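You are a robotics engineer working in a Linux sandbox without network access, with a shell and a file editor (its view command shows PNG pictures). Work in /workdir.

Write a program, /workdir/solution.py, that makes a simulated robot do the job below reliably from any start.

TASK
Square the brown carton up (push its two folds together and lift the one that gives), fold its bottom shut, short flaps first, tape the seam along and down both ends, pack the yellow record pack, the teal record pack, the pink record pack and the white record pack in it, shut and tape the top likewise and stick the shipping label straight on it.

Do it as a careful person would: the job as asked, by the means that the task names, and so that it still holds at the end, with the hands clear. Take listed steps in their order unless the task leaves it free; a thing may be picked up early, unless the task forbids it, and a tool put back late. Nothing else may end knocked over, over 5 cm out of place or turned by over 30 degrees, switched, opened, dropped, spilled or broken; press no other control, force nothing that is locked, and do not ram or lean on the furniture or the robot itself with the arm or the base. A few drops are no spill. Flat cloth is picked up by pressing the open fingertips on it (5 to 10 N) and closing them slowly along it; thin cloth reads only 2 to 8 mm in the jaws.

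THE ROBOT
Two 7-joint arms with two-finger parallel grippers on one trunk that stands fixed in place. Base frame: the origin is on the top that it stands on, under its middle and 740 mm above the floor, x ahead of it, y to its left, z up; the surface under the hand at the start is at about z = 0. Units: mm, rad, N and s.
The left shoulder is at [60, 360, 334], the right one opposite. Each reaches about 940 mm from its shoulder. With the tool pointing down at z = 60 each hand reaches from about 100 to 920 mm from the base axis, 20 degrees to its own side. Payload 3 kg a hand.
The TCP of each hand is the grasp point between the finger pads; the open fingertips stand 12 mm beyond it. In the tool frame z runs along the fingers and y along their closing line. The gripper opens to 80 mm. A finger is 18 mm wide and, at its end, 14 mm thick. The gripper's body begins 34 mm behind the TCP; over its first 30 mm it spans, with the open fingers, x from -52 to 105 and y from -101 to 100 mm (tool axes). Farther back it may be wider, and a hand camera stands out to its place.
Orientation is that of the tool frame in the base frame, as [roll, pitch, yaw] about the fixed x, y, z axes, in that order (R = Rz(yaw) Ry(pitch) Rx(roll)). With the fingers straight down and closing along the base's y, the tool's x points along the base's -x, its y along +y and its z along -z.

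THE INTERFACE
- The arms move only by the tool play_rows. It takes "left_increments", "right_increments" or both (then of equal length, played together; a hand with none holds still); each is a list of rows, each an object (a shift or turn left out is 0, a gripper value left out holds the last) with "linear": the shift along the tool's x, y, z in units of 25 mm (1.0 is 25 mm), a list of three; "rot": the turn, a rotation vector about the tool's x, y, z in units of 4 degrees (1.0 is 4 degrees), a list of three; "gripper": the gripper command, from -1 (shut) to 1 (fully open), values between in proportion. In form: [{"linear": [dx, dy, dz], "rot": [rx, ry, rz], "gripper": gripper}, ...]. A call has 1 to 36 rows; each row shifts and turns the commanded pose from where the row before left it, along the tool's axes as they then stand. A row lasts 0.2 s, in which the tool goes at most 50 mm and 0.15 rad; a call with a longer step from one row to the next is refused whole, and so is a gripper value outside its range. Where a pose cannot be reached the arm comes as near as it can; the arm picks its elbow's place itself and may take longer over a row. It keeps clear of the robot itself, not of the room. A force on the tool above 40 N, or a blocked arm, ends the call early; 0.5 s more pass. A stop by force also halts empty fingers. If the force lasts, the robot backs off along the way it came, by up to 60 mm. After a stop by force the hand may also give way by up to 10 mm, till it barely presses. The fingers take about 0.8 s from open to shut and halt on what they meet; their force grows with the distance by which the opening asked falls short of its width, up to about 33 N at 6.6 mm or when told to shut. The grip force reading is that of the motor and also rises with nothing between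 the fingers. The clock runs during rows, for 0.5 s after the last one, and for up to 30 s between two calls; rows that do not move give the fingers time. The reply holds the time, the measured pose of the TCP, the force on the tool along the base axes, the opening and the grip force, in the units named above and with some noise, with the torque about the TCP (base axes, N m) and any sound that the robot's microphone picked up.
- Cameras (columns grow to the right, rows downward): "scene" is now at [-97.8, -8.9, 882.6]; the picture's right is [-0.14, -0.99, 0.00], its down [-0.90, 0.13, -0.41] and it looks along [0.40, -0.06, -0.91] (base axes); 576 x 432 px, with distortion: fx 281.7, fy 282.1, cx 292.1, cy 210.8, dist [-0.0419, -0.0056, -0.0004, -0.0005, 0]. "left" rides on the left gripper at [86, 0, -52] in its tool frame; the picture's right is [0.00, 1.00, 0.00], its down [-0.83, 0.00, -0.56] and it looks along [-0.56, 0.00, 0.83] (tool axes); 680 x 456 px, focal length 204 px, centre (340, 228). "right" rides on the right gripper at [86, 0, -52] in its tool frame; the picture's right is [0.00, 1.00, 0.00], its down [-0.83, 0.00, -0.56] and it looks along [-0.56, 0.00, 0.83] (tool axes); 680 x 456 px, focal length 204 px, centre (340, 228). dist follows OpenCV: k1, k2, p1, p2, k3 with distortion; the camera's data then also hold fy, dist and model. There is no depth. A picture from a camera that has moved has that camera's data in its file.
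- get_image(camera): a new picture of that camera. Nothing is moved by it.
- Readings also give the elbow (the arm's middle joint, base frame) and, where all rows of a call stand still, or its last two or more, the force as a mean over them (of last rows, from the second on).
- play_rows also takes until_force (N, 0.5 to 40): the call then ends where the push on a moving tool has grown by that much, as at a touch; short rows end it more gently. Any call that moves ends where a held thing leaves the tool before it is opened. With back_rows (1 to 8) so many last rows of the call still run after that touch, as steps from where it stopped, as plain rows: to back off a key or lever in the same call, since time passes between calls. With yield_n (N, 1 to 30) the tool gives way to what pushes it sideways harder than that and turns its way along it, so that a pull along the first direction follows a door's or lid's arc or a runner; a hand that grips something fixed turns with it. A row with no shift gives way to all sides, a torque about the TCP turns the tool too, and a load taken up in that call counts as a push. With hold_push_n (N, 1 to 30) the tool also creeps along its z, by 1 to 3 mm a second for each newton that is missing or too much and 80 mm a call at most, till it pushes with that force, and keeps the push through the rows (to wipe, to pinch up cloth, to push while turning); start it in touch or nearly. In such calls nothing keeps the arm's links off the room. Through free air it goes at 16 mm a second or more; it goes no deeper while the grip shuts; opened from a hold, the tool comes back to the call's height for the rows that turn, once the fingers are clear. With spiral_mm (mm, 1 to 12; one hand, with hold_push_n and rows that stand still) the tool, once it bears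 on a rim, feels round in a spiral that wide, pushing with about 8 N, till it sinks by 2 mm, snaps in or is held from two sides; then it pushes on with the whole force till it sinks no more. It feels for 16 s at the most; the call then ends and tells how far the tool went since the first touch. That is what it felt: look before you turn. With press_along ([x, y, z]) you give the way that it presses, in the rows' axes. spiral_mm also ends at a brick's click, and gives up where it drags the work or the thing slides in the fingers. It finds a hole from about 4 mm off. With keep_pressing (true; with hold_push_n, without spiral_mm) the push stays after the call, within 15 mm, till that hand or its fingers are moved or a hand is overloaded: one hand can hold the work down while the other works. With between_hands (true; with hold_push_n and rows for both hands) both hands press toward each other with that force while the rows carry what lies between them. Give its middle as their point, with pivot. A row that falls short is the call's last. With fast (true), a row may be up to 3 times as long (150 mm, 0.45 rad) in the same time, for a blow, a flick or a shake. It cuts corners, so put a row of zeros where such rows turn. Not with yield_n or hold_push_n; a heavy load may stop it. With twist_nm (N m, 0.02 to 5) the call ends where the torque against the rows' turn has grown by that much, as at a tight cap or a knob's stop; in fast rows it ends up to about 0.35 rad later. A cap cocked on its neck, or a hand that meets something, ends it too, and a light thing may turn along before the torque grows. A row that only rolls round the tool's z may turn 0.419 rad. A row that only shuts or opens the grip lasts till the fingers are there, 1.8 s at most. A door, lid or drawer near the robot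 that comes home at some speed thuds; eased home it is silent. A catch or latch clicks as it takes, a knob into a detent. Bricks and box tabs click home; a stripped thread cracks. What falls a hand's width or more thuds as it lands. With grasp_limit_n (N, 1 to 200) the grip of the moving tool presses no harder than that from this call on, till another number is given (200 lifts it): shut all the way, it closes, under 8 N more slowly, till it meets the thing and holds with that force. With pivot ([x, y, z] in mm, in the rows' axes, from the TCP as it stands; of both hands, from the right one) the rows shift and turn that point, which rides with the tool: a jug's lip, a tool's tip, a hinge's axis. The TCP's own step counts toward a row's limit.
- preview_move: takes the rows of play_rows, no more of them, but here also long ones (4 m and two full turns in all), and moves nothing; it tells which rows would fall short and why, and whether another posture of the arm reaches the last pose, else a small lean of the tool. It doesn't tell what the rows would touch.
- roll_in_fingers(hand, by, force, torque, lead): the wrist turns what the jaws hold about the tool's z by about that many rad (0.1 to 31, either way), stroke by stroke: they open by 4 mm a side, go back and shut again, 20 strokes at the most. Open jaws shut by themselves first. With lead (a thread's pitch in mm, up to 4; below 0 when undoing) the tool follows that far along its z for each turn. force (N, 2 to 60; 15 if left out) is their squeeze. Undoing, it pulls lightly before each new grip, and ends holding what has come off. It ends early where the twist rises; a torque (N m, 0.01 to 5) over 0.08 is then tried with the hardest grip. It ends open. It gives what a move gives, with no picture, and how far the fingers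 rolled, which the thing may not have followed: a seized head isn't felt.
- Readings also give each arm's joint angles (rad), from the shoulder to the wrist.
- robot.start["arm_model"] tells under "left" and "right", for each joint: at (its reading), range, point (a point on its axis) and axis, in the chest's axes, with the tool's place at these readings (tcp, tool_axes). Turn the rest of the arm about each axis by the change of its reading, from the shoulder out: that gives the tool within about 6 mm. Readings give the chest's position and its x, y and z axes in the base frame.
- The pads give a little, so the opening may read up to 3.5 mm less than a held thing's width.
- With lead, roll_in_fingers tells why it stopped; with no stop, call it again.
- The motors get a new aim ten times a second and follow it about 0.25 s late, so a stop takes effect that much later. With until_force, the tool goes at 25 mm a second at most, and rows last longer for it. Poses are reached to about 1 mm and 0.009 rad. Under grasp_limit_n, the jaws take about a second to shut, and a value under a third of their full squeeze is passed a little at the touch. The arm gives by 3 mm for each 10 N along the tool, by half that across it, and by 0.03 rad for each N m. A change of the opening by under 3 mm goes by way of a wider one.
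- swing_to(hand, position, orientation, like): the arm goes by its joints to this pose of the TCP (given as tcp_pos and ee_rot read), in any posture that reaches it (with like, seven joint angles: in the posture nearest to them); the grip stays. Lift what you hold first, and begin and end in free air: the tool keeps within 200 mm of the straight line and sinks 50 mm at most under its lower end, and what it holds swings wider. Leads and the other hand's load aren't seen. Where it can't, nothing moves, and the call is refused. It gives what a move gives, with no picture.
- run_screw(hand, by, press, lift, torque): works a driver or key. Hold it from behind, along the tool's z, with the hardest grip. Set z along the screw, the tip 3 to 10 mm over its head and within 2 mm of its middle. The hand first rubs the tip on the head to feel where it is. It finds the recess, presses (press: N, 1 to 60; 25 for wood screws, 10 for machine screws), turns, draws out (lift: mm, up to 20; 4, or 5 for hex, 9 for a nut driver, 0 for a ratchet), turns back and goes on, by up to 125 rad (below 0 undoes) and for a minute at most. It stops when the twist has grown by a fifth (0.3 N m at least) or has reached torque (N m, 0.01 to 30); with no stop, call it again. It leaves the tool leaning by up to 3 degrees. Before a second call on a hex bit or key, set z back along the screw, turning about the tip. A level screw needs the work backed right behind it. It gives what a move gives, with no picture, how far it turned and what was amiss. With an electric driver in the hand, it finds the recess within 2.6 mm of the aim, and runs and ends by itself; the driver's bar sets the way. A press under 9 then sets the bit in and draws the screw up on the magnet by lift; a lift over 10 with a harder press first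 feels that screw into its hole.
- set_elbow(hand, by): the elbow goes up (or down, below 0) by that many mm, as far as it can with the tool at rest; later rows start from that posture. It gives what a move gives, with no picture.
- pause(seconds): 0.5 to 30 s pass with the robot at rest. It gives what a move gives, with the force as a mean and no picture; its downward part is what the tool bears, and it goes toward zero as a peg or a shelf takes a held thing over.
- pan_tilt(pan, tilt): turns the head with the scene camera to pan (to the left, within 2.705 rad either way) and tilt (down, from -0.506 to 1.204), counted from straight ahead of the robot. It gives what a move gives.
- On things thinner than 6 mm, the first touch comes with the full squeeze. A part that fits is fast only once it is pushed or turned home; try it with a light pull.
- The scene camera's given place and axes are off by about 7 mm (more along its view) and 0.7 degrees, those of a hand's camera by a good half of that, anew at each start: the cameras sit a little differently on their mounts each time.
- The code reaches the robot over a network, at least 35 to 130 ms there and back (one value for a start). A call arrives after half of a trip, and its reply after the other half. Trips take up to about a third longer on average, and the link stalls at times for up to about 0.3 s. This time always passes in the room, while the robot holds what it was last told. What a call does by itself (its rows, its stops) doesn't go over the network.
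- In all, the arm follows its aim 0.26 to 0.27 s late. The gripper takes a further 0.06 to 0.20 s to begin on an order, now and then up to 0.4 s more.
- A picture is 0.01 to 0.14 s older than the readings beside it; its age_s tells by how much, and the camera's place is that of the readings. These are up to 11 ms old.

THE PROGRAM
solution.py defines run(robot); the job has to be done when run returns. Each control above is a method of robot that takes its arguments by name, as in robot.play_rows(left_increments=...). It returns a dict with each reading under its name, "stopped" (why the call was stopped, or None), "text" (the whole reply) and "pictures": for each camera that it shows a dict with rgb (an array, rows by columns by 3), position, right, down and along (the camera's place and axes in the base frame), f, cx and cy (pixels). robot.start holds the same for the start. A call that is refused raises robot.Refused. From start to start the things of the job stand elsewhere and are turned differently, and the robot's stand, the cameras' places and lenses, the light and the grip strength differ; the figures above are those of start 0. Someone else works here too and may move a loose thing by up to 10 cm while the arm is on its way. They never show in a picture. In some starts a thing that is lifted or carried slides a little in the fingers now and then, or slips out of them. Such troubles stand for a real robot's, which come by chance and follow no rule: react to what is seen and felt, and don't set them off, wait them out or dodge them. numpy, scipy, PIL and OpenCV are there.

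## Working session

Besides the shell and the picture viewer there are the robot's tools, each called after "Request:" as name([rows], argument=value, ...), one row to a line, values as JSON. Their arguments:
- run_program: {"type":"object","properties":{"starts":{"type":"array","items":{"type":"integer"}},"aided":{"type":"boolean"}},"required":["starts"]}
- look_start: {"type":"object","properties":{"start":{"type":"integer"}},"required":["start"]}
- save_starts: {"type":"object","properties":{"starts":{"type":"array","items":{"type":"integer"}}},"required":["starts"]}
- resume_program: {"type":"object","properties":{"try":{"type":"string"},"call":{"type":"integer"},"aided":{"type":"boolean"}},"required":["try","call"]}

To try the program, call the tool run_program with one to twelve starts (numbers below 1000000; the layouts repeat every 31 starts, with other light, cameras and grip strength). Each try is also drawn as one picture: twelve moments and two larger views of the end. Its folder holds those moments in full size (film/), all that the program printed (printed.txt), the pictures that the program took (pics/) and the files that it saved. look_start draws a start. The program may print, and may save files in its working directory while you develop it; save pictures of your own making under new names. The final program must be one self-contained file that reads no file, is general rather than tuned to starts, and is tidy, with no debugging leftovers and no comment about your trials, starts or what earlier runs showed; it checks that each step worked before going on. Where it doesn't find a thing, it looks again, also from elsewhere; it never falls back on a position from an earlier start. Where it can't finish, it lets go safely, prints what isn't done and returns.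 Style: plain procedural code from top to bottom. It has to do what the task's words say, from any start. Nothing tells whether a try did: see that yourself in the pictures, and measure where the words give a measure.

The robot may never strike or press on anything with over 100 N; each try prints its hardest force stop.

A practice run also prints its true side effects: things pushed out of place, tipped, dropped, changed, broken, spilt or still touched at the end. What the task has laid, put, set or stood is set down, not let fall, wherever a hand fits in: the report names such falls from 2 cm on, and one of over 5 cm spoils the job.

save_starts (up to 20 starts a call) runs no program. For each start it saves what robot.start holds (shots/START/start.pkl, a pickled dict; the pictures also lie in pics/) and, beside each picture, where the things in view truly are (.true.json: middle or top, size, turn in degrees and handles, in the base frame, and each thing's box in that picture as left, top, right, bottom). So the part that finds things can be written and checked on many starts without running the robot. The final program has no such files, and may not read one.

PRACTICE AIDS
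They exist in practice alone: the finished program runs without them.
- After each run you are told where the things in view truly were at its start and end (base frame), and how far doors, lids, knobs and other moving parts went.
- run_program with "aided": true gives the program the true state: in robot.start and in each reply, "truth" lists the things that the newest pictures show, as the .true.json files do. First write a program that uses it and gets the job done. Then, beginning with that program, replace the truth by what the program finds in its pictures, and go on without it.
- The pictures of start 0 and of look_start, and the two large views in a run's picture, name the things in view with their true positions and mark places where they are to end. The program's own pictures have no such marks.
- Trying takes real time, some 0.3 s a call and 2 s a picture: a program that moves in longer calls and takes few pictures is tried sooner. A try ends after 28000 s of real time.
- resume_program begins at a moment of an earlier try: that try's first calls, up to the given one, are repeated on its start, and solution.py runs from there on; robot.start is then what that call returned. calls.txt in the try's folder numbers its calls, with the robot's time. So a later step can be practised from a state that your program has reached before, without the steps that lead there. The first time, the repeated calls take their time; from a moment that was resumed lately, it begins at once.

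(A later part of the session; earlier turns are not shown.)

```bash
cd /workdir && cat src/a_base.py src/b_arm.py
```

```text
"""Squares the carton up, tapes its bottom, packs the four record packs, tapes its top and labels it.

Lengths are in mm and angles in degrees, but joint angles in rad.  A pose is a pair (position, axes),
and a way is a list of poses.
"""
import re
from contextlib import suppress
from functools import lru_cache

import cv2
import numpy as np
from scipy.linalg import block_diag
from scipy.spatial.transform import Rotation

L, R, SCENE = 'left', 'right', 'scene'
X, Y, Z = np.eye(3)
PACKS = ('yellow', 'teal', 'pink', 'white')

STATE = {}   # the robot, its newest readings and what has been measured
AIM = {}     # hand -> its commanded pose
LOAD = {}    # hand -> balls (x, y, z, radius in the tool frame) round what it carries
PLACES = {}  # name -> the pose in which a loose thing was last seen or left
THINGS = {}  # name -> box round a thing that the arms have to keep clear of
HEARD = []   # sounds that the microphone has picked up


class Trouble(Exception):
    """A step did not work."""


class Unseen(Trouble):
    """A thing does not show in the pictures."""


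class Slipped(Trouble):
    """What a hand held has left it."""


# ---------------------------------------------------------------- geometry

def vec(*numbers):
    return np.array(numbers, float)


def unit(v):
    return v / np.linalg.norm(v, axis=-1, keepdims=True)


def length(v):
    return np.linalg.norm(v, axis=-1)


def sin(angle):
    return np.sin(np.radians(angle))


def cos(angle):
    return np.cos(np.radians(angle))


def rot(axis, angle):
    return Rotation.from_rotvec(np.multiply.outer(np.radians(angle), axis)).as_matrix()


def azimuth(v):
    return np.degrees(np.arctan2(v[1], v[0]))


def wrapped(angle, period=360):
    return (angle + period / 2) % period - period / 2


def frame(z, x):
    """Axes with this z, and with x as near to the given one as it can be."""
    z = unit(z)
    x = unit(x - z * (x @ z))
    return np.column_stack([x, np.cross(z, x), z])


def leaning(out, lean, camera):
    """Tool axes with the fingers down, the wrist leant toward out and the hand camera on the given side."""
    return frame(-Z * cos(lean) - out * sin(lean), camera)


def touching(point, normal, axes, opening=0):
    """The pose in which the fingertips, centred on the point, just touch the plane through it."""
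    depth = 9 * abs(normal @ axes[:, 0]) + (opening / 2 + 14) * abs(normal @ axes[:, 1])
    return point - 12 * axes[:, 2] + depth * normal, axes


def viewing(eye, target, up):
    """The pose that puts the hand camera at eye, looking at the target."""
    view = frame(target - eye, up)
    axes = view @ rot(Y, 34.3)
    return eye - axes @ vec(86, 0, -52), axes


def holding(origin, axes, grip):
    """The grip, which is a pose in the frame of a thing, in the base frame."""
    return origin + axes @ grip[0], axes @ grip[1]


def box(centre, size, axes=np.eye(3)):
    return dict(centre=vec(*centre), half=vec(*size) / 2, axes=axes)


def gap(centres, radii, block):
    """Distances from balls to a box."""
    d = np.abs((centres - block['centre']) @ block['axes']) - block['half']
    return length(np.maximum(d, 0)) + np.minimum(d.max(-1), 0) - radii


def apart(centres, radii, centres2, radii2):
    """The least distance between two sets of balls."""
    return (length(centres[..., :, None, :] - centres2[..., None, :, :]) - radii[:, None] - radii2).min((-1, -2))


def between(a, b, count):
    """So many poses, evenly spaced after a and ending with b."""
    turn = Rotation.from_matrix(a[1].T @ b[1]).as_rotvec()
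    shares = np.arange(1, count + 1)[:, None] / count
    return list(zip(a[0] + shares * (b[0] - a[0]), a[1] @ Rotation.from_rotvec(shares * turn).as_matrix()))


def steps(a, b, stride, turn):
    """How many steps of at most stride mm and turn rad lead from pose a to pose b."""
    need = max(length(b[0] - a[0]) / stride, Rotation.from_matrix(a[1].T @ b[1]).magnitude() / turn)
    return max(1, int(np.ceil(need - 1e-6)))


def in_step(ways, stride=24, turn=0.11):
    """The hands' ways cut into short steps that they take together."""
    fine = {hand: way[:1] for hand, way in ways.items()}
    for poses in list(zip(*ways.values()))[1:]:
        count = max(steps(fine[hand][-1], pose, stride, turn) for hand, pose in zip(ways, poses))
        for hand, pose in zip(ways, poses):
            fine[hand] += between(fine[hand][-1], pose, count)
    return fine


def both(poses):
    """A way for each hand, from a list of {hand: pose}."""
    return {hand: [pose[hand] for pose in poses] for hand in (L, R)}


def script(moves):
    """One way for each hand from a row of moves; a hand that a move leaves out holds still."""
    ways = {L: [], R: []}
    for move in moves:
        count = len(next(iter(move.values())))
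        for hand in ways:
            ways[hand] += move.get(hand, ways[hand][-1:] * count)
    return ways


# ---------------------------------------------------------------- readings and straight moves

def other(hand):
    return L if hand == R else R


def measured(hand):
    now = STATE['readings']
    return vec(*now[hand + '_tcp_pos']), Rotation.from_euler('xyz', now[hand + '_ee_rot']).as_matrix()


def force(hand):
    now = STATE['readings']
    return vec(*now.get(hand + '_mean force', now[hand + '_ft_force']))


def width(hand):
    return STATE['readings'][hand + '_width']


def joints(hand):
    return vec(*STATE['readings'][hand + '_joint angles'])


def command(name, **arguments):
    """Calls a control that moves the robot, and tells why it was stopped ('' if it was not)."""
    reply = STATE['readings'] = getattr(STATE['robot'], name)(**arguments)
    HEARD.extend(re.findall(r'\w+', reply.get('heard') or ''))
    stopped = reply['stopped'] or ''
    if stopped:
        AIM.update({hand: measured(hand) for hand in (L, R)})
    if LOAD and 'left the tool' in stopped:
        STATE.pop('held', None)
        LOAD.clear()
        raise Slipped('it slipped out of the fingers')
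    return stopped


def rows(way, opening):
    result = []
    for (p, axes), (p2, axes2) in zip(way, way[1:]):
        turn = np.degrees(Rotation.from_matrix(axes.T @ axes2).as_rotvec())
        result.append({'linear': ((p2 - p) @ axes / 25).tolist(), 'rot': (turn / 4).tolist()})
        if opening is not None:
            result[-1]['gripper'] = opening / 40 - 1
    return result


def play(ways, grips=None, stride=45, turn=0.14, rest=0, retries=0, **options):
    """Moves the hands together along their ways, and then holds still for rest rows.

    After a stop by force it creeps on past that place, so many times.
    """
    ways = in_step({hand: [AIM[hand]] + way + way[-1:] * rest for hand, way in ways.items()}, stride, turn)
    count = len(next(iter(ways.values())))
    for first in range(0, count - 1, 36):
        before = dict(AIM)
        part = {hand: way[first:first + 37] for hand, way in ways.items()}
        increments = {hand + '_increments': rows(way, (grips or {}).get(hand)) for hand, way in part.items()}
        stopped = command('play_rows', **increments, **options)
        if stopped and retries:
            row = re.search(r'row (\d+)', stopped)
            onward = min(first + (int(row[1]) - 1 if row else 36), count - 1)
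            remaining = {hand: ways.get(hand, [before[hand]] * count)[onward:] for hand in (L, R)}
            play({hand: way[:3] for hand, way in remaining.items()}, grips, 1.5, turn, 0, retries - 1)
            return play({hand: way[3:] or way[-1:] for hand, way in remaining.items()},
                        grips, stride, turn, rest, retries - 1)
        if stopped:
            raise Trouble(stopped)
        for hand, way in part.items():
            AIM[hand] = (measured(hand)[0], way[-1][1]) if 'hold_push_n' in options else way[-1]
        for hand, way in part.items():
            if any(key.startswith(hand + ' hand out of reach') for key in STATE['readings']):
                AIM[hand] = measured(hand)
                if steps(AIM[hand], way[-1], 12, 0.08) > 1:
                    raise Trouble('a pose is out of reach')


def go(hand, *poses, grip=None, **options):
    play({hand: list(poses) or [AIM[hand]]}, {hand: grip}, **options)


def moved(pose, shift):
    return pose[0] + shift, pose[1]


def shift(hand, by, **options):
    go(hand, moved(AIM[hand], by), **options)


def feel(shifts, newtons, stride=1.5):
    """Shifts the hands slowly until they meet something, and tells whether they did."""
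    start = dict(AIM)
    ways = in_step({hand: [start[hand], moved(start[hand], by)] for hand, by in shifts.items()}, stride)
    stopped = command('play_rows', until_force=newtons,
                      **{hand + '_increments': rows(way, None) for hand, way in ways.items()})
    for hand, by in shifts.items():
        if not stopped:
            AIM[hand] = ways[hand][-1]
        elif "row's line" in stopped:
            AIM[hand] = moved(start[hand], unit(by) * ((measured(hand)[0] - start[hand][0]) @ unit(by)))
    return bool(stopped)


def bear_down(hand, newtons, weight=0):
    """Raises or lowers the hand till it presses down with about that force, and tells by how much it did."""
    start = AIM[hand][0]
    for leeway in np.linspace(1.5, 3.5, 9):
        excess = force(hand)[2] + weight - newtons
        if abs(excess) < leeway:
            return AIM[hand][0] - start
        shift(hand, Z * np.clip(excess / 3, -2.5, 2.5), stride=1.3, rest=3, retries=1)
    raise Trouble('the carton is not where the hand should press on it')


def slide(hand, pose, newtons, stride):
    """Slides the fingertips, pressed down with that force, to the pose's place on what they touch."""
    for _ in range(4):
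        height = AIM[hand][0][2] + (AIM[hand][1] - pose[1])[2] @ vec(9 * np.sign(-pose[1][2, 0]), 0, 12)
        try:
            return go(hand, (vec(*pose[0][:2], height), pose[1]), stride=stride, turn=0.05, rest=2,
                      hold_push_n=newtons, press_along=unit(-(AIM[hand][1] + pose[1])[2]).tolist())
        except Trouble:
            continue
    raise Trouble('the fingertips do not slide on')


def settle(*hands):
    """Takes out what is left between the commanded poses and the measured ones."""
    ways = {hand: [AIM[hand]] for hand in hands}
    AIM.update({hand: measured(hand) for hand in hands})
    play(ways)


# ---------------------------------------------------------------- the arms: postures and swings

LOWEST = vec(-2.862, -1.728, -2.862, 0.105, -2.862, -0.576, -3.648)
HIGHEST = vec(2.862, 1.728, 2.862, 3.037, 2.862, 3.124, 2.077)
EASY = vec(0, 0, 0, 2.3, 0, 1.2, -0.8)
ASIDE = {L: vec(-2.1, 0.25, 0.7, 1.9, -0.2, 1.1, -0.6), R: vec(0.15, -0.3, -1.6, 2.1, -0.3, 1.1, -0.6)}
SHOULDER = {L: vec(60, 360, 334), R: vec(60, -360, 334)}
FOOT = {hand: box((-40, SHOULDER[hand][1], 15), (220, 190, 30)) for hand in (L, R)}
SIGN = {L: -1, R: 1}
UPPER_ARM, FOREARM, WRIST = vec(82.5, 0, 316), vec(-82.5, 0, 384), vec(-88, 0, 207)
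FIXED = [box((0, 0, 450), (50, 50, 900)), box((0, 0, 25), (110, 110, 50)), box((0, 0, 75), (190, 46, 30)),
         box((300, -150, -20), (900, 1600, 40))]  # the head's post, its foot, its bracket and the table


def ball_rows(*strings):
    """Balls (link, x, y, z, radius) from strings of them (link, first centre, last centre, radius, count)."""
    return np.array([(link, *centre, radius) for link, first, last, radius, count in strings
                     for centre in np.linspace(first, last, count)])


BODY = ball_rows(
    (6, (0, 47, 3), (0, 56, -30), 9, 3), (6, (0, -47, 3), (0, -56, -30), 9, 3),
    (6, (0, -82, -54), (0, 82, -54), 21, 7), (6, (0, -80, -90), (0, 80, -90), 22, 5), (6, (0, 0, -85), 0, 32, 1),
    (6, (-36, 0, -65), 0, 21, 1), (6, (93, 0, -66), 0, 20, 1), (6, (60, 0, -87), 0, 8, 1),
    (6, (-45, 45, -138), 0, 24, 1), (6, (0, 0, -135), (0, 0, -255), 46, 4),
    (4, (0, -5, 0), (0, 75, 0), 50, 3), (4, (0, 85, -50), (0, 60, -160), 32, 3),
    (4, (0, 0, -200), (0, 0, -310), 56, 3), (3, (0, -55, 0), (0, 55, 0), 58, 3),
    (2, (0, 0, 250), (0, 0, 90), 58, 3), (0, (0, -65, 0), (0, 65, 0), 60, 3), (0, (0, 0, -100), (0, 0, -300), 62, 4))
AT_PALM, AT_WRIST, AT_FOREARM, AT_UPPER_ARM, AT_SHOULDER, AT_BASE = 6, 27, 30, 39, 42, 45  # where parts begin in BODY


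def about_z(angle):
    c, s, o = np.cos(angle), np.sin(angle), np.zeros_like(angle)
    return np.stack([c, -s, o, s, c, o, o, o, o + 1], -1).reshape(np.shape(angle) + (3, 3))


def about_y(angle):
    c, s, o = np.cos(angle), np.sin(angle), np.zeros_like(angle)
    return np.stack([c, o, s, o, o + 1, o, -s, o, c], -1).reshape(np.shape(angle) + (3, 3))


def links(hand, q):
    """Origins and axes of the seven links in the postures q; the last link is the tool."""
    axes = [np.eye(3)]
    for k in range(7):
        axes.append(axes[-1] @ (about_y(q[..., k]) if k % 2 else about_z(SIGN[hand] * q[..., k])))
    elbow = SHOULDER[hand] + axes[3] @ UPPER_ARM
    wrist = elbow + axes[4] @ FOREARM
    shoulder = np.broadcast_to(SHOULDER[hand], elbow.shape)
    origins = [shoulder, shoulder, shoulder, elbow, wrist, wrist, wrist + axes[6] @ WRIST]
    return np.stack(origins, -2), np.stack(axes[1:], -3)


def tool(hand, q):
    origins, axes = links(hand, q)
    return origins[..., 6, :], axes[..., 6, :, :]


def balls(hand, q, body=BODY):
    origins, axes = links(hand, q)
    k = body[:, 0].astype(int)
    return origins[..., k, :] + (axes[..., k, :, :] @ body[:, 1:4, None])[..., 0], body[:, 4]


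def opened(opening):
    """The arm's balls with the fingers opened so wide."""
    body = BODY.copy()
    body[:AT_PALM, 2] -= np.sign(body[:AT_PALM, 2]) * (40 - opening / 2)
    return body


def postures(hand, pose):
    """Postures, all somewhat different, that put the tool in this pose."""
    q7 = np.linspace(LOWEST[6], HIGHEST[6], 230)
    flange = pose[1] @ about_z(-SIGN[hand] * q7)
    back = np.einsum('nji,nj->ni', flange, SHOULDER[hand] - pose[0] + flange @ WRIST)
    a, b = length(UPPER_ARM), length(FOREARM)
    found = []
    with np.errstate(invalid='ignore'):
        q4 = np.arccos((length(back) ** 2 - a * a - b * b) / (2 * a * b)) + np.arccos(UPPER_ARM @ FOREARM / (a * b))
        folded = -FOREARM - about_y(-q4) @ UPPER_ARM
        for wrist_side in (1, -1):
            q6 = wrist_side * np.arccos(folded[:, 2] / length(back[:, ::2])) - np.arctan2(back[:, 0], back[:, 2])
            q6 = wrapped(q6 - 1.3, 2 * np.pi) + 1.3
            turned = np.einsum('nij,nj->ni', about_y(q6), back)
            q5 = wrapped(np.arctan2(0, folded[:, 0]) - np.arctan2(turned[:, 1], turned[:, 0]), 2 * np.pi)
            upper = flange @ about_y(-q6) @ about_z(-q5) @ about_y(-q4)
            for side in (1, -1):
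                q1 = np.arctan2(side * upper[:, 1, 2], side * upper[:, 0, 2])
                q2 = side * np.arccos(np.clip(upper[:, 2, 2], -1, 1))
                q3 = np.arctan2(side * upper[:, 2, 1], -side * upper[:, 2, 0])
                found.append(np.stack([SIGN[hand] * q1, q2, SIGN[hand] * q3, q4, SIGN[hand] * q5, q6, q7], 1))
    found = np.vstack(found)
    kept = np.empty((0, 7))
    for q in found[((found > LOWEST + 0.02) & (found < HIGHEST - 0.02)).all(1)]:
        if (np.abs(kept - q).max(1) > 0.12).all():
            kept = np.vstack([kept, q])
    return kept


def trace(hand, starts, way):
    """The postures (step, start, joint) through which the arm follows the way, moving its joints the least."""
    result = [np.atleast_2d(starts)]
    for p, wanted in in_step({hand: way}, 25, 0.12)[hand][1:]:
        q = result[-1]
        for _ in range(3):
            origins, axes = links(hand, q)
            spins = np.where(np.arange(7)[:, None] % 2, axes[..., 1], SIGN[hand] * axes[..., 2])
            jacobian = np.concatenate([np.cross(spins, origins[:, 6:] - origins) / 1000, spins], -1)
            error = np.hstack([(p - origins[:, 6]) / 1000, np.cross(axes[:, 6], wanted, axis=-2).sum(-1) / 2])
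            normal = jacobian.swapaxes(1, 2) @ jacobian + 1e-5 * np.eye(6)
            q = q + (jacobian @ np.linalg.solve(normal, error[..., None]))[..., 0]
        result.append(q)
    return np.array(result)


def room():
    return FIXED + list(THINGS.values())


def from_itself(centres, radii):
    """How near the hand, with what it carries, comes to its own arm."""
    near, far = AT_FOREARM - len(BODY), AT_UPPER_ARM - len(BODY)
    return apart(centres[..., :near, :], radii[:near], centres[..., far:, :], radii[far:])


def strain(hand, traced, work=(), alone=False):
    """For each start of a trace, how near it comes to joint limits and to things (1 is about touching).

    The hand and wrist may enter the boxes in work.  If alone, the other arm counts only with its base.
    """
    slack = np.minimum(traced - LOWEST, HIGHEST - traced).min((0, 2)).clip(-1)
    slack[np.abs(np.diff(traced, axis=0, prepend=traced[:1])).max((0, 2)) > 0.5] = -1
    beside = slack.clip(-0.2) + np.abs(traced[0] - traced[0, :, None]).max(-1)  # the arm may take a neighbour's course
    slack = np.minimum(slack, beside.min(1, initial=np.inf))
    c, r = balls(hand, traced)
    c2, r2 = balls(other(hand), joints(other(hand)), BODY[AT_BASE if alone else AT_PALM:])

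    def nearest(first, last, blocks):
        return [gap(c[..., first:last, :], r[first:last], block).min((0, 2)) for block in blocks]

    def from_mate(first, last):
        return [apart(c[..., first:last, :], r[first:last], c2, r2).min(0)]

    others = [block for block in room() if not any(block is entered for entered in work)]
    palm = np.min(nearest(AT_PALM, AT_WRIST, others) + from_mate(AT_PALM, AT_WRIST), 0)
    arm = np.min(nearest(AT_WRIST, AT_BASE, others) + from_mate(AT_WRIST, AT_BASE)
                 + nearest(AT_FOREARM + 3, AT_BASE, work), 0)
    own = from_itself(c, r).min(0)
    inward = (SIGN[hand] * (links(hand, traced)[0][..., 3, 1] - SHOULDER[hand][1])).max(0)
    stretch = 0.55 - traced[..., 3].min(0).clip(0)
    return (np.exp(-palm / 3) + np.exp(-slack / 0.04) + np.exp(-arm / 12) + np.exp(-own / 12) + np.exp(stretch / 0.08)
            + ((inward - 60).clip(0) / 400) ** 2 + 0.03 * length(traced[0] - EASY))


def ranked(hand, way, work=(), alone=False):
    """(strain, posture) for the postures in which the way can be begun, the best one first."""
    starts = postures(hand, way[0])
    if not len(starts):
        return [(np.inf, None)]
    costs = strain(hand, trace(hand, starts, way), work, alone)
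    costs += (0.1 if hand in LOAD else 0.02) * length(starts - joints(hand))
    slant = np.abs(starts[:, 1])  # with the upper arm upright or low, a swing leaves the posture to chance
    costs += 0.2 * (slant < 0.15) + 0.1 * (slant - 0.9).clip(0) + 0.3 * (from_itself(*balls(hand, starts)) < 38)
    return [(costs[k], starts[k]) for k in np.argsort(costs)]


def clearance(hand, q, blocks):
    """How much room the arm and its load have in the postures q."""
    load = np.insert(LOAD.get(hand, np.empty((0, 4))), 0, 6, axis=1)
    c, r = balls(hand, q, np.vstack([load, BODY]))
    end = len(load) + AT_SHOULDER
    gaps = [gap(c[..., :end, :], r[:end], block).min(-1) for block in blocks]
    gaps.append(apart(c[..., :end, :], r[:end], *balls(other(hand), joints(other(hand)))) - 30)
    return np.min(gaps + [from_itself(c, r) - 15, 100 * q[..., 3] - 40], 0)


def load_place(hand, q):
    p, axes = tool(hand, q)
    return p + axes @ LOAD.get(hand, np.zeros((1, 4)))[:, :3].mean(0)


def detour(hand, before, tries, after, blocks, beeline):
    """For each of the postures tried, how bad it is to pass through it between two others.

    A load might fall, so it should hang under the hand on a short, low way near the beeline.
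    A swing may miss an awkward posture.
    """
    q = np.vstack([np.linspace(before, tries, 5), np.linspace(tries, after, 5)])
    p = load_place(hand, q)
    way = (length(np.diff(p, axis=0)) * (1 + p[1:, :, 2] / 300)).sum(0)
    astray = (length((p[:, :, None] - beeline)[..., :2]).min(-1) ** 2).mean(0) / 10
    upended = 1500 * (tool(hand, q)[1][..., 2, 2] + 0.3).clip(0).mean(0)
    awkward = ((0.45 - np.minimum(tries - LOWEST, HIGHEST - tries)).clip(0) ** 2).sum(1) * 10
    awkward += (np.abs(tries[:, 1]) - 0.7).clip(0) + np.exp(-clearance(hand, tries, blocks) / 40)
    return ((way + astray + upended if hand in LOAD else 0.4 * way) + 500 * awkward
            + 80 * (length(tries - before) ** 2 + length(tries - after) ** 2))


def route(hand, goal, blocks, seed):
    """Postures from the present one to the goal, with free straight moves of the joints between them."""
    start = joints(hand)
    ends = clearance(hand, np.array([start, goal]), blocks) - 3
    beeline = np.linspace(load_place(hand, start), load_place(hand, goal), 20)
    rear = beeline[:, 0].min() - 80 if hand in LOAD else -np.inf  # a load stays in front, over the table
    random = np.random.default_rng(seed)

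    def reach(a, b):
        q = np.linspace(a, b, int(np.abs(b - a).max() / 0.07) + 2)
        need = np.minimum(ends[0] + 25 * length(q - start), ends[1] + 25 * length(q - goal)).clip(max=35)
        for k in range(0, len(q), 12):
            part = q[k:k + 12]
            tight = (clearance(hand, part, blocks) < need[k:k + 12]) | (load_place(hand, part)[:, 0] < rear)
            if tight.any():
                return q[:k + np.argmax(tight)], False
        return q, True

    def shortened(path):
        short = [start]
        while len(path) > 1:
            path = path[next(k for k in range(len(path) - 1, 0, -1) if k == 1 or reach(path[0], path[k])[1]):]
            short.append(path[0])
        return short

    def grow(tree, q):
        branch = min(tree, key=lambda path: np.sum((path[-1] - q) ** 2))
        free, arrived = reach(branch[-1], q)
        tree += [branch + [k] for k in (free if arrived else free[:-2])[:0:-8][::-1]]
        return arrived

    def eased(path):
        path = [start] + [q for a, b in zip(path, path[1:])
                          for q in np.linspace(a, b, int(length(b - a) / 1.6) + 2)[1:]]
        for scatter in np.linspace(0.25, 0.05, 16 if hand in LOAD else 6):
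            for k in range(1, len(path) - 1):
                before, now, after = path[k - 1:k + 2]
                tries = np.vstack([now, random.normal(now, scatter, (80, 7))])
                best = np.argsort(detour(hand, before, tries, after, blocks, beeline))[:5]
                path[k] = next((tries[n] for n in best
                                if n == 0 or reach(tries[n], before)[1] and reach(tries[n], after)[1]), now)
        return path

    if reach(start, goal)[1]:
        return eased([start, goal])
    trees, found = [[[start]], [[goal]]], []
    for k in range(500):
        scatter = random.normal(0, min(0.3 + k / 60, 1.1), 7)
        grow(trees[k % 2], np.clip(start + (goal - start) * random.uniform() + scatter, LOWEST + 0.2, HIGHEST - 0.2))
        if grow(trees[1 - k % 2], trees[k % 2][-1][-1]):
            found.append(shortened(trees[0][-1] + trees[1][-1][-2::-1]))
            trees = [[[start]], [[goal]]]
        if found and k + 10 * len(found) > 50:
            break
    if not found:
        raise Trouble('there is no free way for the %s arm' % hand)
    return eased(min(found, key=lambda path: length(np.diff(path, axis=0)).sum()))


def legs(hand, a, b):
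    """The move from posture a to b, cut into swings in which the tool keeps near to a straight line."""
    p = tool(hand, np.linspace(a, b, 20))[0]
    if length(p - np.linspace(p[0], p[-1], 20)).max() < 160 and p[:, 2].min() > min(p[0, 2], p[-1, 2]) - 35:
        return [b]
    return legs(hand, a, (a + b) / 2) + legs(hand, (a + b) / 2, b)


def swing(hand, q, blocks, halvings=2):
    """Swings the arm into a posture and tells whether it got there.  A refused swing is halved, or done by rows."""
    pose = tool(hand, q)
    try:
        stopped = command('swing_to', hand=hand, position=pose[0].tolist(), like=q.tolist(),
                          orientation=Rotation.from_matrix(pose[1]).as_euler('xyz').tolist())
    except STATE['robot'].Refused:
        way = list(zip(*tool(hand, np.linspace(joints(hand), q, 6))))
        traced = trace(hand, joints(hand), way)[:, 0]
        free = clearance(hand, traced, blocks)
        within = np.all((traced > LOWEST + 0.02) & (traced < HIGHEST - 0.02))
        if not (within and np.abs(traced[-1] - q).max() < 0.25 and free.min() > min(25, free[0] - 5, free[-1] - 5)):
            halves = (joints(hand) + q) / 2, q
            return halvings > 0 and all(swing(hand, half, blocks, halvings - 1) for half in halves)
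        go(hand, *way[1:], stride=30, turn=0.1)
    else:
        if stopped:
            raise Trouble(stopped)
        AIM[hand] = pose if steps(pose, measured(hand), 6, 0.04) == 1 else measured(hand)
    return np.abs(joints(hand) - q).max() < 0.3


def travel(hand, goal, work=()):
    """Takes the arm to a posture, round everything that is in the way."""
    def roundabout(path):
        p = load_place(hand, np.vstack([np.linspace(a, b, 8) for a, b in zip(path, path[1:])]))
        return length(np.diff(p, axis=0)).sum() - length(p[-1] - p[0])

    blocks = room() + list(work)
    if np.abs(joints(hand) - goal).max() < 0.02:
        return
    for seed in range(0, 12, 4):
        path = route(hand, goal, blocks, seed)
        for more in range(seed + 1, seed + 4):
            if roundabout(path) > 500:
                with suppress(Trouble):
                    path = min(path, route(hand, goal, blocks, more), key=roundabout)
        if all(swing(hand, q, blocks) for a, b in zip(path, path[1:]) for q in legs(hand, a, b)):
            return
    raise Trouble('the %s arm does not get into its posture' % hand)


def take_best(options, work):
    """Travels to the best of the options (strain, {hand: posture}, result) that can be reached; gives its result."""
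    failed = []
    for cost, goals, result in sorted(options, key=lambda option: option[0]):
        if cost > 4 or len(failed) > 2:
            break
        if any(np.abs(goals[hand] - q).max() < 0.6 for hand, q in failed):
            continue
        try:
            for hand in sorted(goals, key=lambda hand: clearance(hand, goals[hand], []) < 10):
                travel(hand, goals[hand], work)
            return result
        except Slipped:
            raise
        except Trouble:
            failed.append((hand, goals[hand]))
    raise Trouble('no posture of the arms reaches there')


def hop(hand, *ways, work=(), alone=False):
    """Takes the arm to the beginning of the way that it can follow best, and tells which one that is."""
    return take_best([(cost, {hand: q}, k) for k, way in enumerate(ways)
                      for cost, q in ranked(hand, way, work, alone)], work)


def hop_both(ways, work=()):
    """Takes both arms to the beginnings of their ways, in postures in which they keep clear of each other."""
    ways = in_step(ways)
    starts, costs, bodies = {}, {}, {}
    for hand in (L, R):
        good = ranked(hand, ways[hand], work, alone=True)
        if good[0][1] is None:
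            raise Trouble('the %s arm does not reach there' % hand)
        good = good[:max(4, sum(cost < good[0][0] + 0.3 for cost, _ in good))]
        costs[hand], starts[hand] = zip(*good[::len(good) // 20 + 1])
        bodies[hand] = balls(hand, trace(hand, np.array(starts[hand]), ways[hand])[::2], BODY[AT_PALM:AT_SHOULDER])
    options = []
    for a, left in enumerate(starts[L]):
        gaps = apart(bodies[L][0][:, a, None], bodies[L][1], *bodies[R]).min(0)
        options += [(costs[L][a] + costs[R][b] + np.exp(-gaps[b] / 10), {L: left, R: right}, None)
                    for b, right in enumerate(starts[R])]
    take_best(options, work)
```

```bash
cd /workdir && cat src/d_job.py | sed -n 1,520p
```

```text
# ---------------------------------------------------------------- looking round

def from_above(y, work):
    """A picture of the table from the right hand, held so far to the left of the robot."""
    hop(R, [viewing(vec(310, y, 600 if 'rim' in STATE and y > -300 else 415), vec(270, y, 0), -X)], work=work)
    return look(R)


def search(name):
    """Looks for a thing all over the table and beside it, from one place after another."""
    last = PLACES[name][0][1] if name in PLACES else 0
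    work = carton(92, 350) + [box((400, -300, 100), (600, 1600, 200))]
    for y in sorted((-850, -640, -400, -170, 60, 220), key=lambda y: abs(y - last)):
        with suppress(Trouble):
            if name != 'gun':
                return see(name, from_above(y, work) + look(SCENE), anywhere=True)
            y = np.clip(sum(red_ray(*from_above(y, work)))[1], -780, -30)
            return see_fallen_gun(from_above(y + 90, work) + from_above(y - 90, work) + look(SCENE))
    raise Unseen('the %s is nowhere to be seen' % name)


def stayed(name, *cameras):
    """Looks at a thing again, searches for it if it is gone, and tells whether it has stayed in place."""
    try:
        return see(name, look(*cameras))
    except Unseen:
        search(name)
        return False


def survey():
    """Finds everything on the table."""
    views = look(L, R, SCENE)
    if not MOUNTS['error'].any():
        see_fingers(views[0])
        see_fingers(views[1])
    see_table(views)
    limit = STATE['table'][0] - 190  # the hands draw back from the wall before they swing
    play({hand: [moved(pose, min(limit - pose[0][0], 0) * X)] for hand, pose in AIM.items()}, stride=25)
    unknown = [box((400, -200, 100), (600, 1400, 200)), box((600, -200, 135), (300, 1400, 270))]
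    travel(L, ASIDE[L], unknown)
    views += from_above(-170, unknown) + from_above(-640, unknown) + look(SCENE)
    for name in SHAPES:
        try:
            see(name, views if name == 'leaflet' else views[3:], anywhere=True)
        except Unseen:
            search(name)
    see_table(views)
    STATE['gun place'] = PLACES['gun']


def corner():
    """The leaflet's near left corner."""
    middle, axes = PLACES['leaflet']
    return middle + axes @ vec(-210, -75, 0) + max(0, 190 * axes[1, 1]) * Y


def carton(flaps, wide=190):
    """Boxes round the carton, once it is square.  Where it is upright, its flaps stand so high."""
    if 'rim' in STATE:
        rim, u = STATE['rim']
        return [box((*rim[:2], (rim[2] + flaps) / 2), (220, wide, rim[2] + flaps), frame(Z, u))]
    if 'lying' in STATE:
        return [box(STATE['lying'][0], (205 + 180 * abs(sin(STATE['skew'])), 394, 188), frame(Z, STATE['lying'][1]))]
    return []


# ---------------------------------------------------------------- making room
# A grip is the tool's pose in the frame of the thing that it holds.

PARK_GRIP = 80 * Z, frame(-Z, X)
PACK_BALLS = np.array([(x, 0, z, 24) for x in (-74, -25, 25, 74) for z in (10, 60, 110, 154)])


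def grasp(name, thinnest, thickest):
    """Shuts the right hand, and tells whether the thing is between its fingers."""
    go(R, grip=0, retries=1)
    if thinnest < width(R) < thickest:
        (origin, axes), (p, tool_axes) = PLACES[name], measured(R)
        STATE['held'] = name, ((p - origin) @ axes, axes.T @ tool_axes)
        del THINGS[name]
    return 'held' in STATE


def let_go(place, opening):
    """Opens the right hand on the thing that it has set down at this place."""
    go(R, grip=opening, rest=2)
    del LOAD[R]
    note(STATE.pop('held')[0], place)


def take_pack(name, plan, work=()):
    """Grips a pack and gives the rest of its way.  plan(centre, axes) is that way, from above the pack on."""
    def ways():
        centre, axes = PLACES[name]
        return [plan(centre, axes), plan(centre, rot(Z, 180) @ axes)]

    for _ in range(5):
        k = hop(R, *ways(), work=work)
        if not stayed(name, R):
            continue
        go(R, moved(ways()[k][1], 40 * Z), grip=48, rest=1)
        if see(name, look(R), shaded=True):
            way = ways()[k]
            go(R, moved(way[1], 32 * Z), way[1], stride=16)
            if grasp(name, 24, 37):
                LOAD[R] = PACK_BALLS
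                return way[2:]
            go(R, grip=48)
        shift(R, 70 * Z)
    raise Trouble('the %s pack cannot be gripped' % name)


def stand_pack(name, centre, grip):
    """Sets the pack, which hangs a little above that place, down on the table."""
    axes = frame(Z, AIM[R][1][:, 0])
    go(R, holding(centre + 12 * Z, axes, see_held(name, grip)), stride=10)
    if not feel({R: -30 * Z}, 4):
        raise Trouble('the %s pack does not meet the table' % name)
    let_go((centre, axes), 44)
    shift(R, 70 * Z)
    see(name, look(R))


def free_spot(name):
    """A place on the right of the table where a pack can stand out of the way."""
    shaft = np.array([(u, 0, up) for u in range(-80, 81, 20) for up in range(30, 280, 30)])
    grid = np.array([(x, y, 0) for x in range(-130, -600, -4) for y in range(30, 400, 5)])
    spots = STATE['table'] + grid
    taken = dict(THINGS, handy=moved_box(BOUNDS['gun'], handy_place()),
                 hand=moved_box(box((-110, -17, 0), (240, 220, 30)), handy_place()))
    del taken[name]
    for yaw in (90, 0, 60, 120, 30, 150):
        axes = rot(Z, yaw)
        free = (grid[:, 1] >= 30 + 50 * sin(yaw)) & (length((spots - SHOULDER[R])[:, :2]) > 360)
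        for thing, block in taken.items():
            gaps = gap(spots[free, None] + shaft @ axes.T, 16, block).min(1)
            free[free] = gaps > (27 if thing in (*PACKS, 'leaflet') else 15)
        if free.any():
            return spots[free][np.argmax(spots[free] @ vec(1, -1.5, 0))] + 92 * Z, yaw
    raise Trouble('there is no free place for the %s pack' % name)


def park(name):
    """Stands a pack aside, because the carton needs its place."""
    passing = vec(400, -120, 400), frame(-Z, rot(Z, -120) @ X)

    def plan(centre, axes):
        axes = frame(Z, axes[:, 0] * np.sign(axes[:, 0] @ (SHOULDER[R] - centre)))
        return [holding(centre + by, axes, PARK_GRIP)
                for by in (110 * Z, 0, 20 * Z, vec(max(290 - centre[0], 0), 0, 220))] + [passing]

    def cost(way):
        return strain(R, trace(R, joints(R), [AIM[R]] + way))[0]

    spot, yaw = free_spot(name)
    go(R, *take_pack(name, plan))
    spin = (yaw - azimuth(passing[1][:, 0])) % 180
    halfway = vec(min(430, corner()[0]), -480, 425)
    ways = [[(p, rot(Z, share * angle) @ passing[1])
             for p, share in ((halfway, 0.5), (spot + 330 * Z, 1), (spot + 110 * Z, 1))]
            for angle in (spin - 180, spin)]
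    if min(map(cost, ways)) > 0.2:
        command('set_elbow', hand=R, by=400)
    go(R, *min(ways, key=cost))
    stand_pack(name, spot, PARK_GRIP)


# ---------------------------------------------------------------- squaring the carton up

def left_fold():
    """The middle of the flat carton's left fold, and the direction from there to its right fold."""
    middle, axes = PLACES['carton']
    return middle - 195 * axes[:, 0], axes[:, 0]


def squaring_place():
    """Where the flat carton's left fold is to lie, left of the leaflet, and the direction to its right fold."""
    return vec(min(385, STATE['table'][0] - 232), corner()[1] + 470, 0), -Y


def dragging(fold, u):
    """The way of the left hand that drags the flat carton round the leaflet to the squaring place."""
    goal, u2 = squaring_place()
    ahead = np.cross(Z, u2)
    spin = wrapped(azimuth(u2) - azimuth(u))
    middle, end = fold + 195 * u, goal + 195 * u2
    half = 197 * (cos(spin) + abs(sin(spin)))
    first, second = middle, end
    if (middle - end) @ u2 > 45:
        first, second = (p + ahead * min(0, (corner() - p) @ ahead - reach - 10)
                         for p, reach in ((middle - (half - 150) * u2, half), (end, 200)))
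    way = []
    for p, angle in ((middle, 0), (first, 0), ((2 * first + second) / 3, spin / 2), ((first + 2 * second) / 3, spin),
                     (second, spin), (end, spin)):
        along = rot(Z, angle) @ u
        p = p - 110 * along + 80 * np.cross(Z, along)
        axes = rot(along, -np.clip((450 - p[0]) / 3.5, 0, 40)) @ frame(-Z, np.cross(along, Z))
        axes = rot(np.cross(along, Z), 2) @ axes
        way.append((p + 12 * Z - axes @ vec(-9, 0, 12), axes))
    return [moved(way[0], 80 * Z)] + way


def drag():
    """Drags the flat carton to where both hands can get at its folds."""
    goal, u2 = squaring_place()
    for _ in range(5):
        stayed('carton', SCENE)
        fold, u = left_fold()
        if np.abs(fold + 195 * u - goal - 195 * u2).max() < 22 and u @ u2 > cos(8):
            return
        hop(L, dragging(fold, u))
        if not see('carton', look(L, SCENE)):
            continue
        way = dragging(*left_fold())
        go(L, moved(way[1], 8 * Z), grip=80)
        if not feel({L: -13 * Z}, 3):
            raise Trouble('the flat carton is not under the hand')
        for pose in way[1:]:
            slide(L, pose, 11, 25)
        shift(L, 100 * Z)
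        note('carton', (goal + 195 * u2, frame(Z, u2)))
        travel(L, ASIDE[L])
    raise Trouble('the flat carton does not follow the hand')


def at_folds(crease, u, angle, push, rise=0, tilt=None):
    """Hand poses with a fingertip's edge in each fold of the carton, opened by angle about its lower crease.

    The hands are aimed closer by push and higher by rise, and the carton's lower wall is raised by tilt.
    """
    tilt = np.interp(angle, (12, 40, 134), (0, 18, 62)) if tilt is None else tilt
    poses = {}
    for hand, side, wall, slope, spare in ((L, -u, 210, tilt, 8), (R, u, 180, angle - tilt, 12)):
        axes = leaning(side, min(angle - slope + spare * max(0, 1 - angle / 90), 45, 24 + 1.6 * slope), side)
        tip = crease + wall * (cos(slope) * side + sin(slope) * Z) - push * side + rise * Z
        poses[hand] = tip - axes @ vec(-9, 0, 11.8), axes
    return poses


EASING = [(angle, 0, 0, tilt) for angle, tilt in ((118, 52), (104, 40), (94, 28), (90, 17), (86, 7))]


def bending(crease, u, stages, bias=None):
    """The hands' ways through these stages of at_folds, each hand shifted by its bias."""
    return both([{hand: moved(pose, bias[hand] if bias else 0) for hand, pose in at_folds(crease, u, *stage).items()}
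                 for stage in stages])


def reach_folds(crease, u, stages):
    """Takes the arms to the first of the stages, clear of where the carton's near flaps will rise."""
    flaps = box(crease - 40 * u + 170 * np.cross(u, Z) + 156 * Z, (340, 100, 340), rot(Z, azimuth(u)))
    hop_both(bending(crease, u, stages + EASING), [flaps] + carton(0))


def overbend(crease, u, stages, bias=None):
    """Bends the carton on past square, since it springs back, lets it go and looks how it has stayed."""
    play(bending(crease, u, stages, bias), stride=10, turn=0.05, rest=18, retries=1)
    STATE.update(lying=(crease - 96 * u - 20 * np.cross(Z, u) + 90 * Z, u), skew=8)
    play(bending(crease, u, EASING, bias), stride=10, turn=0.05, retries=1)
    play({L: [moved(AIM[L], -12 * u - 8 * Z)], R: [moved(AIM[R], 15 * u + 5 * Z)]}, stride=3)
    play({L: [moved(AIM[L], -70 * u + 60 * Z)], R: [moved(AIM[R], 60 * u + 20 * Z)]}, {L: 80, R: 80})
    see_lying(look(L, R, SCENE))


def open_up():
    """Pushes the flat carton's folds together and lifts the right one."""
    def stages(push):
        return [(angle, np.interp(angle, (10, 35, 90, 134), (push, 2.5, 1.5, -2)))
                for angle in (2, 4, 7, 10, 13, 17, 22, 28, 35, 45, 55, 65, 78, 90, 102, 114, 125, 134)]

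    steady = False
    for _ in range(4):
        fold, u = left_fold()
        crease = fold + 210 * u + 20 * np.cross(Z, u) + 4 * Z
        if steady:
            break
        reach_folds(crease, u, [(2, -12, 60), (2, -12)] + stages(7))
        steady = see('carton', look(L, R, SCENE))
    play(bending(crease, u, [(2, -12, 12)]), {L: 0, R: 0})
    settle(L, R)
    play(bending(crease, u, [(2, -9)]), stride=1.5, rest=2)
    bias = {hand: (AIM[hand][0] - measured(hand)[0]) * Z for hand in (L, R)}
    feel({L: 20 * u, R: -20 * u}, 5)
    for _ in range(3):
        for hand, pose in at_folds(crease, u, 2, 0).items():
            bias[hand] = bias[hand] * Z + u * ((measured(hand)[0] - pose[0]) @ u)
        play(bending(crease, u, [(2, -2), (2, 7)], bias), stride=2, rest=2)
        squeeze = (force(R) - force(L)) @ u / 2
        if squeeze > 14:
            break
    else:
        raise Trouble('the hands do not meet the folds')
    opening = stages(7 + max((25 - squeeze) / 2.8, -2))
    play(bending(crease, u, opening[:7], bias), stride=4, turn=0.05)
    overbend(crease, u, opening[7:], bias)


def bend_again():
    """Takes the carton, which has sprung back too far, by its folds once more."""
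    steady = False
    for _ in range(4):
        (centre, u), skew = STATE['lying'], STATE['skew']
        crease = centre + (105 - 90 * sin(skew)) * u + 20 * np.cross(Z, u) - 90 * Z
        ready = [(90 - skew, -25, 60, 0), (90 - skew, -14, 3, 0)]
        stages = [(90 - skew, 1, 3, 0), (75, 2, 3, 0), (90, 2, 3, 0), (102, 2, 2, 8), (112, 2, 0, 24),
                  (121, 1, 0, 40), (129, 0, 0, 54), (135, -2, 0, 62)]
        if steady:
            break
        reach_folds(crease, u, ready + stages)
        steady = see_lying(look(L, R, SCENE))
    play(bending(crease, u, ready), {L: 0, R: 0}, stride=10, rest=2)
    settle(L, R)
    play(bending(crease, u, stages[:1]), stride=3)
    overbend(crease, u, stages[1:])


def square():
    """Squares the carton up, from flat or from half open."""
    if 'lying' not in STATE:
        drag()
        open_up()
    elif STATE['skew'] > 20:
        bend_again()
    if STATE['skew'] > 20:
        raise Trouble('the carton has not stayed square')


# ---------------------------------------------------------------- carrying the carton between both hands

def at_walls(centre, u, roll, lean, half):
    """Hand poses with the open fingertips on the two end walls, the cameras rolled about u from straight up."""
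    facing = u if abs(roll) < 90 else -Y  # with one finger above the other, the hands need not face the walls squarely
    x = rot(facing, roll) @ Z
    return {hand: touching(centre + half * side * u, side * u, frame(-side * facing * cos(lean) - x * sin(lean), x))
            for hand, side in SIGN.items()}


def turning_place(height, reach):
    """Where the hands hold the carton at this height, beside the leaning leaflet, while it reaches so far ahead."""
    ahead = min(375, corner()[0] - 112 + 0.55 * height, STATE['table'][0] - 18 - reach)
    return vec(ahead, corner()[1] + 138, height)


def working_place():
    return vec(min(310, corner()[0] - 118), 50, 0), -Y


def carry(plan, see_it):
    """Takes the carton by its end walls and sets it down elsewhere.

    plan() gives the stages (centre, direction, roll, lean) of its way.
    """
    def ways(stages, half):
        return [at_walls(*stage, half) for stage in stages]

    for _ in range(3):
        stages = plan()
        hop_both(both(ways([(stages[0][0] + 25 * Z, *stages[0][1:])], 150) + ways(stages[:1], 128)
                      + ways(stages, 109) + ways(stages[-1:], 150)), carton(2))
        if see_it(look(L, R, SCENE)):
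            break
    stages = plan()
    play(both(ways(stages[:1], 128)), {L: 80, R: 80}, stride=20, rest=1)
    for half in (106, 104, 102):
        play(both(ways(stages[:1], half)), stride=3, rest=2)
        if (force(R) - force(L)) @ stages[0][1] / 2 > 5:
            break
    else:
        raise Trouble('the carton is not between the hands')
    play(both(ways(stages[1:-1], half)), stride=25, turn=0.08, rest=2, retries=1)
    if (force(R) - force(L)) @ stages[-1][1] / 2 < 2:
        raise Trouble('the carton has left the hands')
    play(both(ways(stages[-1:], half)), stride=3, rest=1, retries=1)
    play(both(ways(stages[-1:], 150)), stride=8)


def stand_up():
    """Stands the squared carton on its top flaps at the working place."""
    goal, end = working_place()
    end = rot(Z, 4) @ end

    def plan():
        centre, u = STATE['lying']
        stages = [(centre, u, 40, 0), (centre + 12 * Z, u, 40, 0)]
        for a in range(0, 91, 15):
            spot = turning_place(max(197 * sin(a) + 94 * cos(a) + 12, 125), 197 * cos(a) + 94 * sin(a))
            stages.append((spot, -Y, 40 - a, 0))
        stages += [(p, end, -50, 24) for p in (vec(goal[0], spot[1], 209), goal + 209 * Z, goal + 196 * Z)]
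        return stages

    carry(plan, see_lying)
    STATE.update(rim=(goal + 297 * Z, end), flaps=(0, 0, 0))


def turn_over():
    """Stands the carton on its taped bottom."""
    spot = turning_place(220, 200)
    goal, end = working_place()

    def plan():
        rim, u = STATE['rim']
        stages = [(rim - 123 * Z, u, 90, -15), (rim - 108 * Z, u, 90, -15), (vec(rim[0], spot[1], 220), -Y, 90, -15)]
        stages += [(spot, -Y, roll, 0) for roll in range(90, -91, -30)]
        stages += [(p, end, -90, 15) for p in (vec(goal[0], spot[1], 160), goal + 137 * Z, goal + 124 * Z)]
        return stages

    carry(plan, see_upright)
    STATE.update(rim=(goal + 208 * Z, end), flaps=(0, 0, 0))


# ---------------------------------------------------------------- folding flaps
# rim is the middle between the long flaps' hinges and u runs along them, to the right.
# A flap's angle is 0 where it stands upright and 90 where it is shut.
# STATE['flaps'] holds the angles of the short flaps, the near one and the far one.

def on_flap(hinge, out, angle, radius, off):
    """A point over a flap's outer face, and the face's normal."""
    normal = out * cos(angle) + Z * sin(angle)
    return hinge + radius * (Z * cos(angle) - out * sin(angle)) + (2 + off) * normal, normal


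def at_short_flaps(rim, u, angle, off=0, radius=59):
    far = np.cross(Z, u)
    return {hand: touching(*on_flap(rim + 107 * out - 12 * far - 4 * Z, out, angle, radius - angle / 12, off),
                           rot(Z, 33 * SIGN[hand]) @ leaning(out, 43, -far)) for hand, out in ((L, -u), (R, u))}


def on_short_flaps(rim, u, up):
    far = np.cross(Z, u)
    return touching(rim - 68 * far + (up - 2) * Z, Z, leaning(far, 17, -far), 80)


def from_the_right(u, ahead, lean, roll):
    return rot(Z, ahead) @ leaning(u, lean, u) @ rot(Z, roll)


def at_far_flap(rim, u, angle, off=0, up=0):
    far, splayed = np.cross(Z, u), max(-angle / 70, 0)
    spot = on_flap(rim + 91.5 * far + 81 * u + up * Z, far, angle, 77 - abs(angle) / 7 - 14 * splayed, off)
    return touching(*spot, from_the_right(u, 25 - 25 * splayed, 60 - 5 * splayed, -15 * splayed))


def behind_wall(rim, u, off=0, up=0):
    far = np.cross(Z, u)
    return touching(rim + (93.5 + off) * far + 82 * u + (up - 20) * Z, far, from_the_right(u, 22, 54, -6))


def at_near_flap(rim, u, angle, off=0, up=0):
    near = np.cross(u, Z)
    axes = leaning(near, max(angle, 0) / 6, near)
    hinge = rim + 91.5 * near + (-20 if top_up(rim) else 48) * u
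    if angle >= 0:
        point = on_flap(hinge, near, angle, 72, off)[0]
    else:
        point = on_flap(hinge, near, angle, 92, 0)[0] - 20 * Z + off * near
    return point + up * Z - axes @ vec(-9, 0, 12), axes


def astride(rim, u, angle, off=0, up=0):
    """The left hand's fingers on either side of the seam, one of them on the near flap at this angle."""
    near = np.cross(u, Z)
    out = rot(Z, 45) @ near
    axes = leaning(out, 25, out)
    point = on_flap(rim + 91.5 * near - 38 * u, near, angle, 60, off)[0]
    return point + up * Z - axes @ vec(np.interp(angle, (50, 70), (-9, 9)), 40, 12), axes


def beside_seam(rim, u, up):
    near = np.cross(u, Z)
    return touching(rim + 80 * near + (2 + up) * Z, Z, leaning(near, 16, near))


def on_carton(alongs, beyonds, ups):
    """A grid of points, counted from the middle of the rim."""
    rim, u = STATE['rim']
    return rim + np.stack(np.meshgrid(alongs, beyonds, ups), -1).reshape(-1, 3) @ frame(Z, u).T


def top_up(rim):
    return bool(rim[2] < 250)


def shutting(rim, u):
    """The moves that shut the four upper flaps, creasing each of them, and leave the left hand on them."""
    first, last = (-70, 94) if top_up(rim) else (0, 98)
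    fold = sorted({*range(first, 81, 10), 84, 86, 88, 90, *(range(12, 30, 1) if top_up(rim) else ())})
    return dict(
        ready=both([at_short_flaps(rim, u, 0, 60), at_short_flaps(rim, u, 0, 8)]),
        fold_short=both([at_short_flaps(rim, u, a) for a in (*range(0, 81, 10), *range(86, last + 1, 2))]),
        leave=both([at_short_flaps(rim, u, a) for a in (85, 70, 55)] + [at_short_flaps(rim, u, 20, 45, 92)]),
        over={L: [on_short_flaps(rim - 100 * u, u, 125), on_short_flaps(rim, u, 125), on_short_flaps(rim, u, 60)],
              R: [at_far_flap(rim + 70 * u, u, 0, -30, 50), at_far_flap(rim + 60 * u, u, first, 20),
                  at_far_flap(rim, u, first, 20)]},
        hold={L: [on_short_flaps(rim, u, up) for up in (4, 2, 0, -2)]},
        fold_far={R: [at_far_flap(rim, u, a) for a in fold + [92]]},
        spring={R: [at_far_flap(rim, u, a) for a in (70, 50, 30, 20)]},
        out={L: [on_short_flaps(rim, u, 125), at_near_flap(rim, u, first, 15, 40 - first)],
             R: [behind_wall(rim, u, 15, 60), behind_wall(rim, u, 15)]},
        brace={L: [at_near_flap(rim, u, first, 12)], R: [behind_wall(rim, u)]},
        fold_near={L: [at_near_flap(rim, u, a) for a in fold[:-1] + [89]]},
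        rise={L: [at_near_flap(rim, u, a) for a in (70, 50, 30)] + [at_near_flap(rim, u, 20, 0, 40)],
              R: [behind_wall(rim, u)] * 3 + [behind_wall(rim, u, 15)]},
        change={L: [astride(rim, u, 20, 10, 50)], R: [behind_wall(rim, u, 15, 60)]},
        again={R: [at_far_flap(rim + 8 * u, u, a) for a in (15, 30, 50, 70, 82, 85, 88, 90, 92)]},
        press={L: [astride(rim, u, a) for a in (15, 30, 50, 70, 82, 85, 88, 90)] + [astride(rim, u, 90, -2)]},
        away={R: [at_far_flap(rim + 8 * u, u, 90, 4), at_far_flap(rim + 40 * u, u, 90, 20),
                  at_far_flap(rim + 80 * u + 30 * np.cross(Z, u), u, 90, 70)]})


def flaps_after():
    """The angles at which the flaps stand after each of the moves that bend them."""
    wide, creased = (-69, 25) if top_up(STATE['rim'][0]) else (0, 47)
    return dict(fold_short=(51, wide, wide), fold_far=(86, wide, creased), fold_near=(87, creased, creased),
                again=(90, creased, 90), press=(90, 90, 90))


def shut():
    """Folds the upper flaps shut, the short ones first.  The left hand stays on them."""
    names = list(shutting(*STATE['rim']))
```

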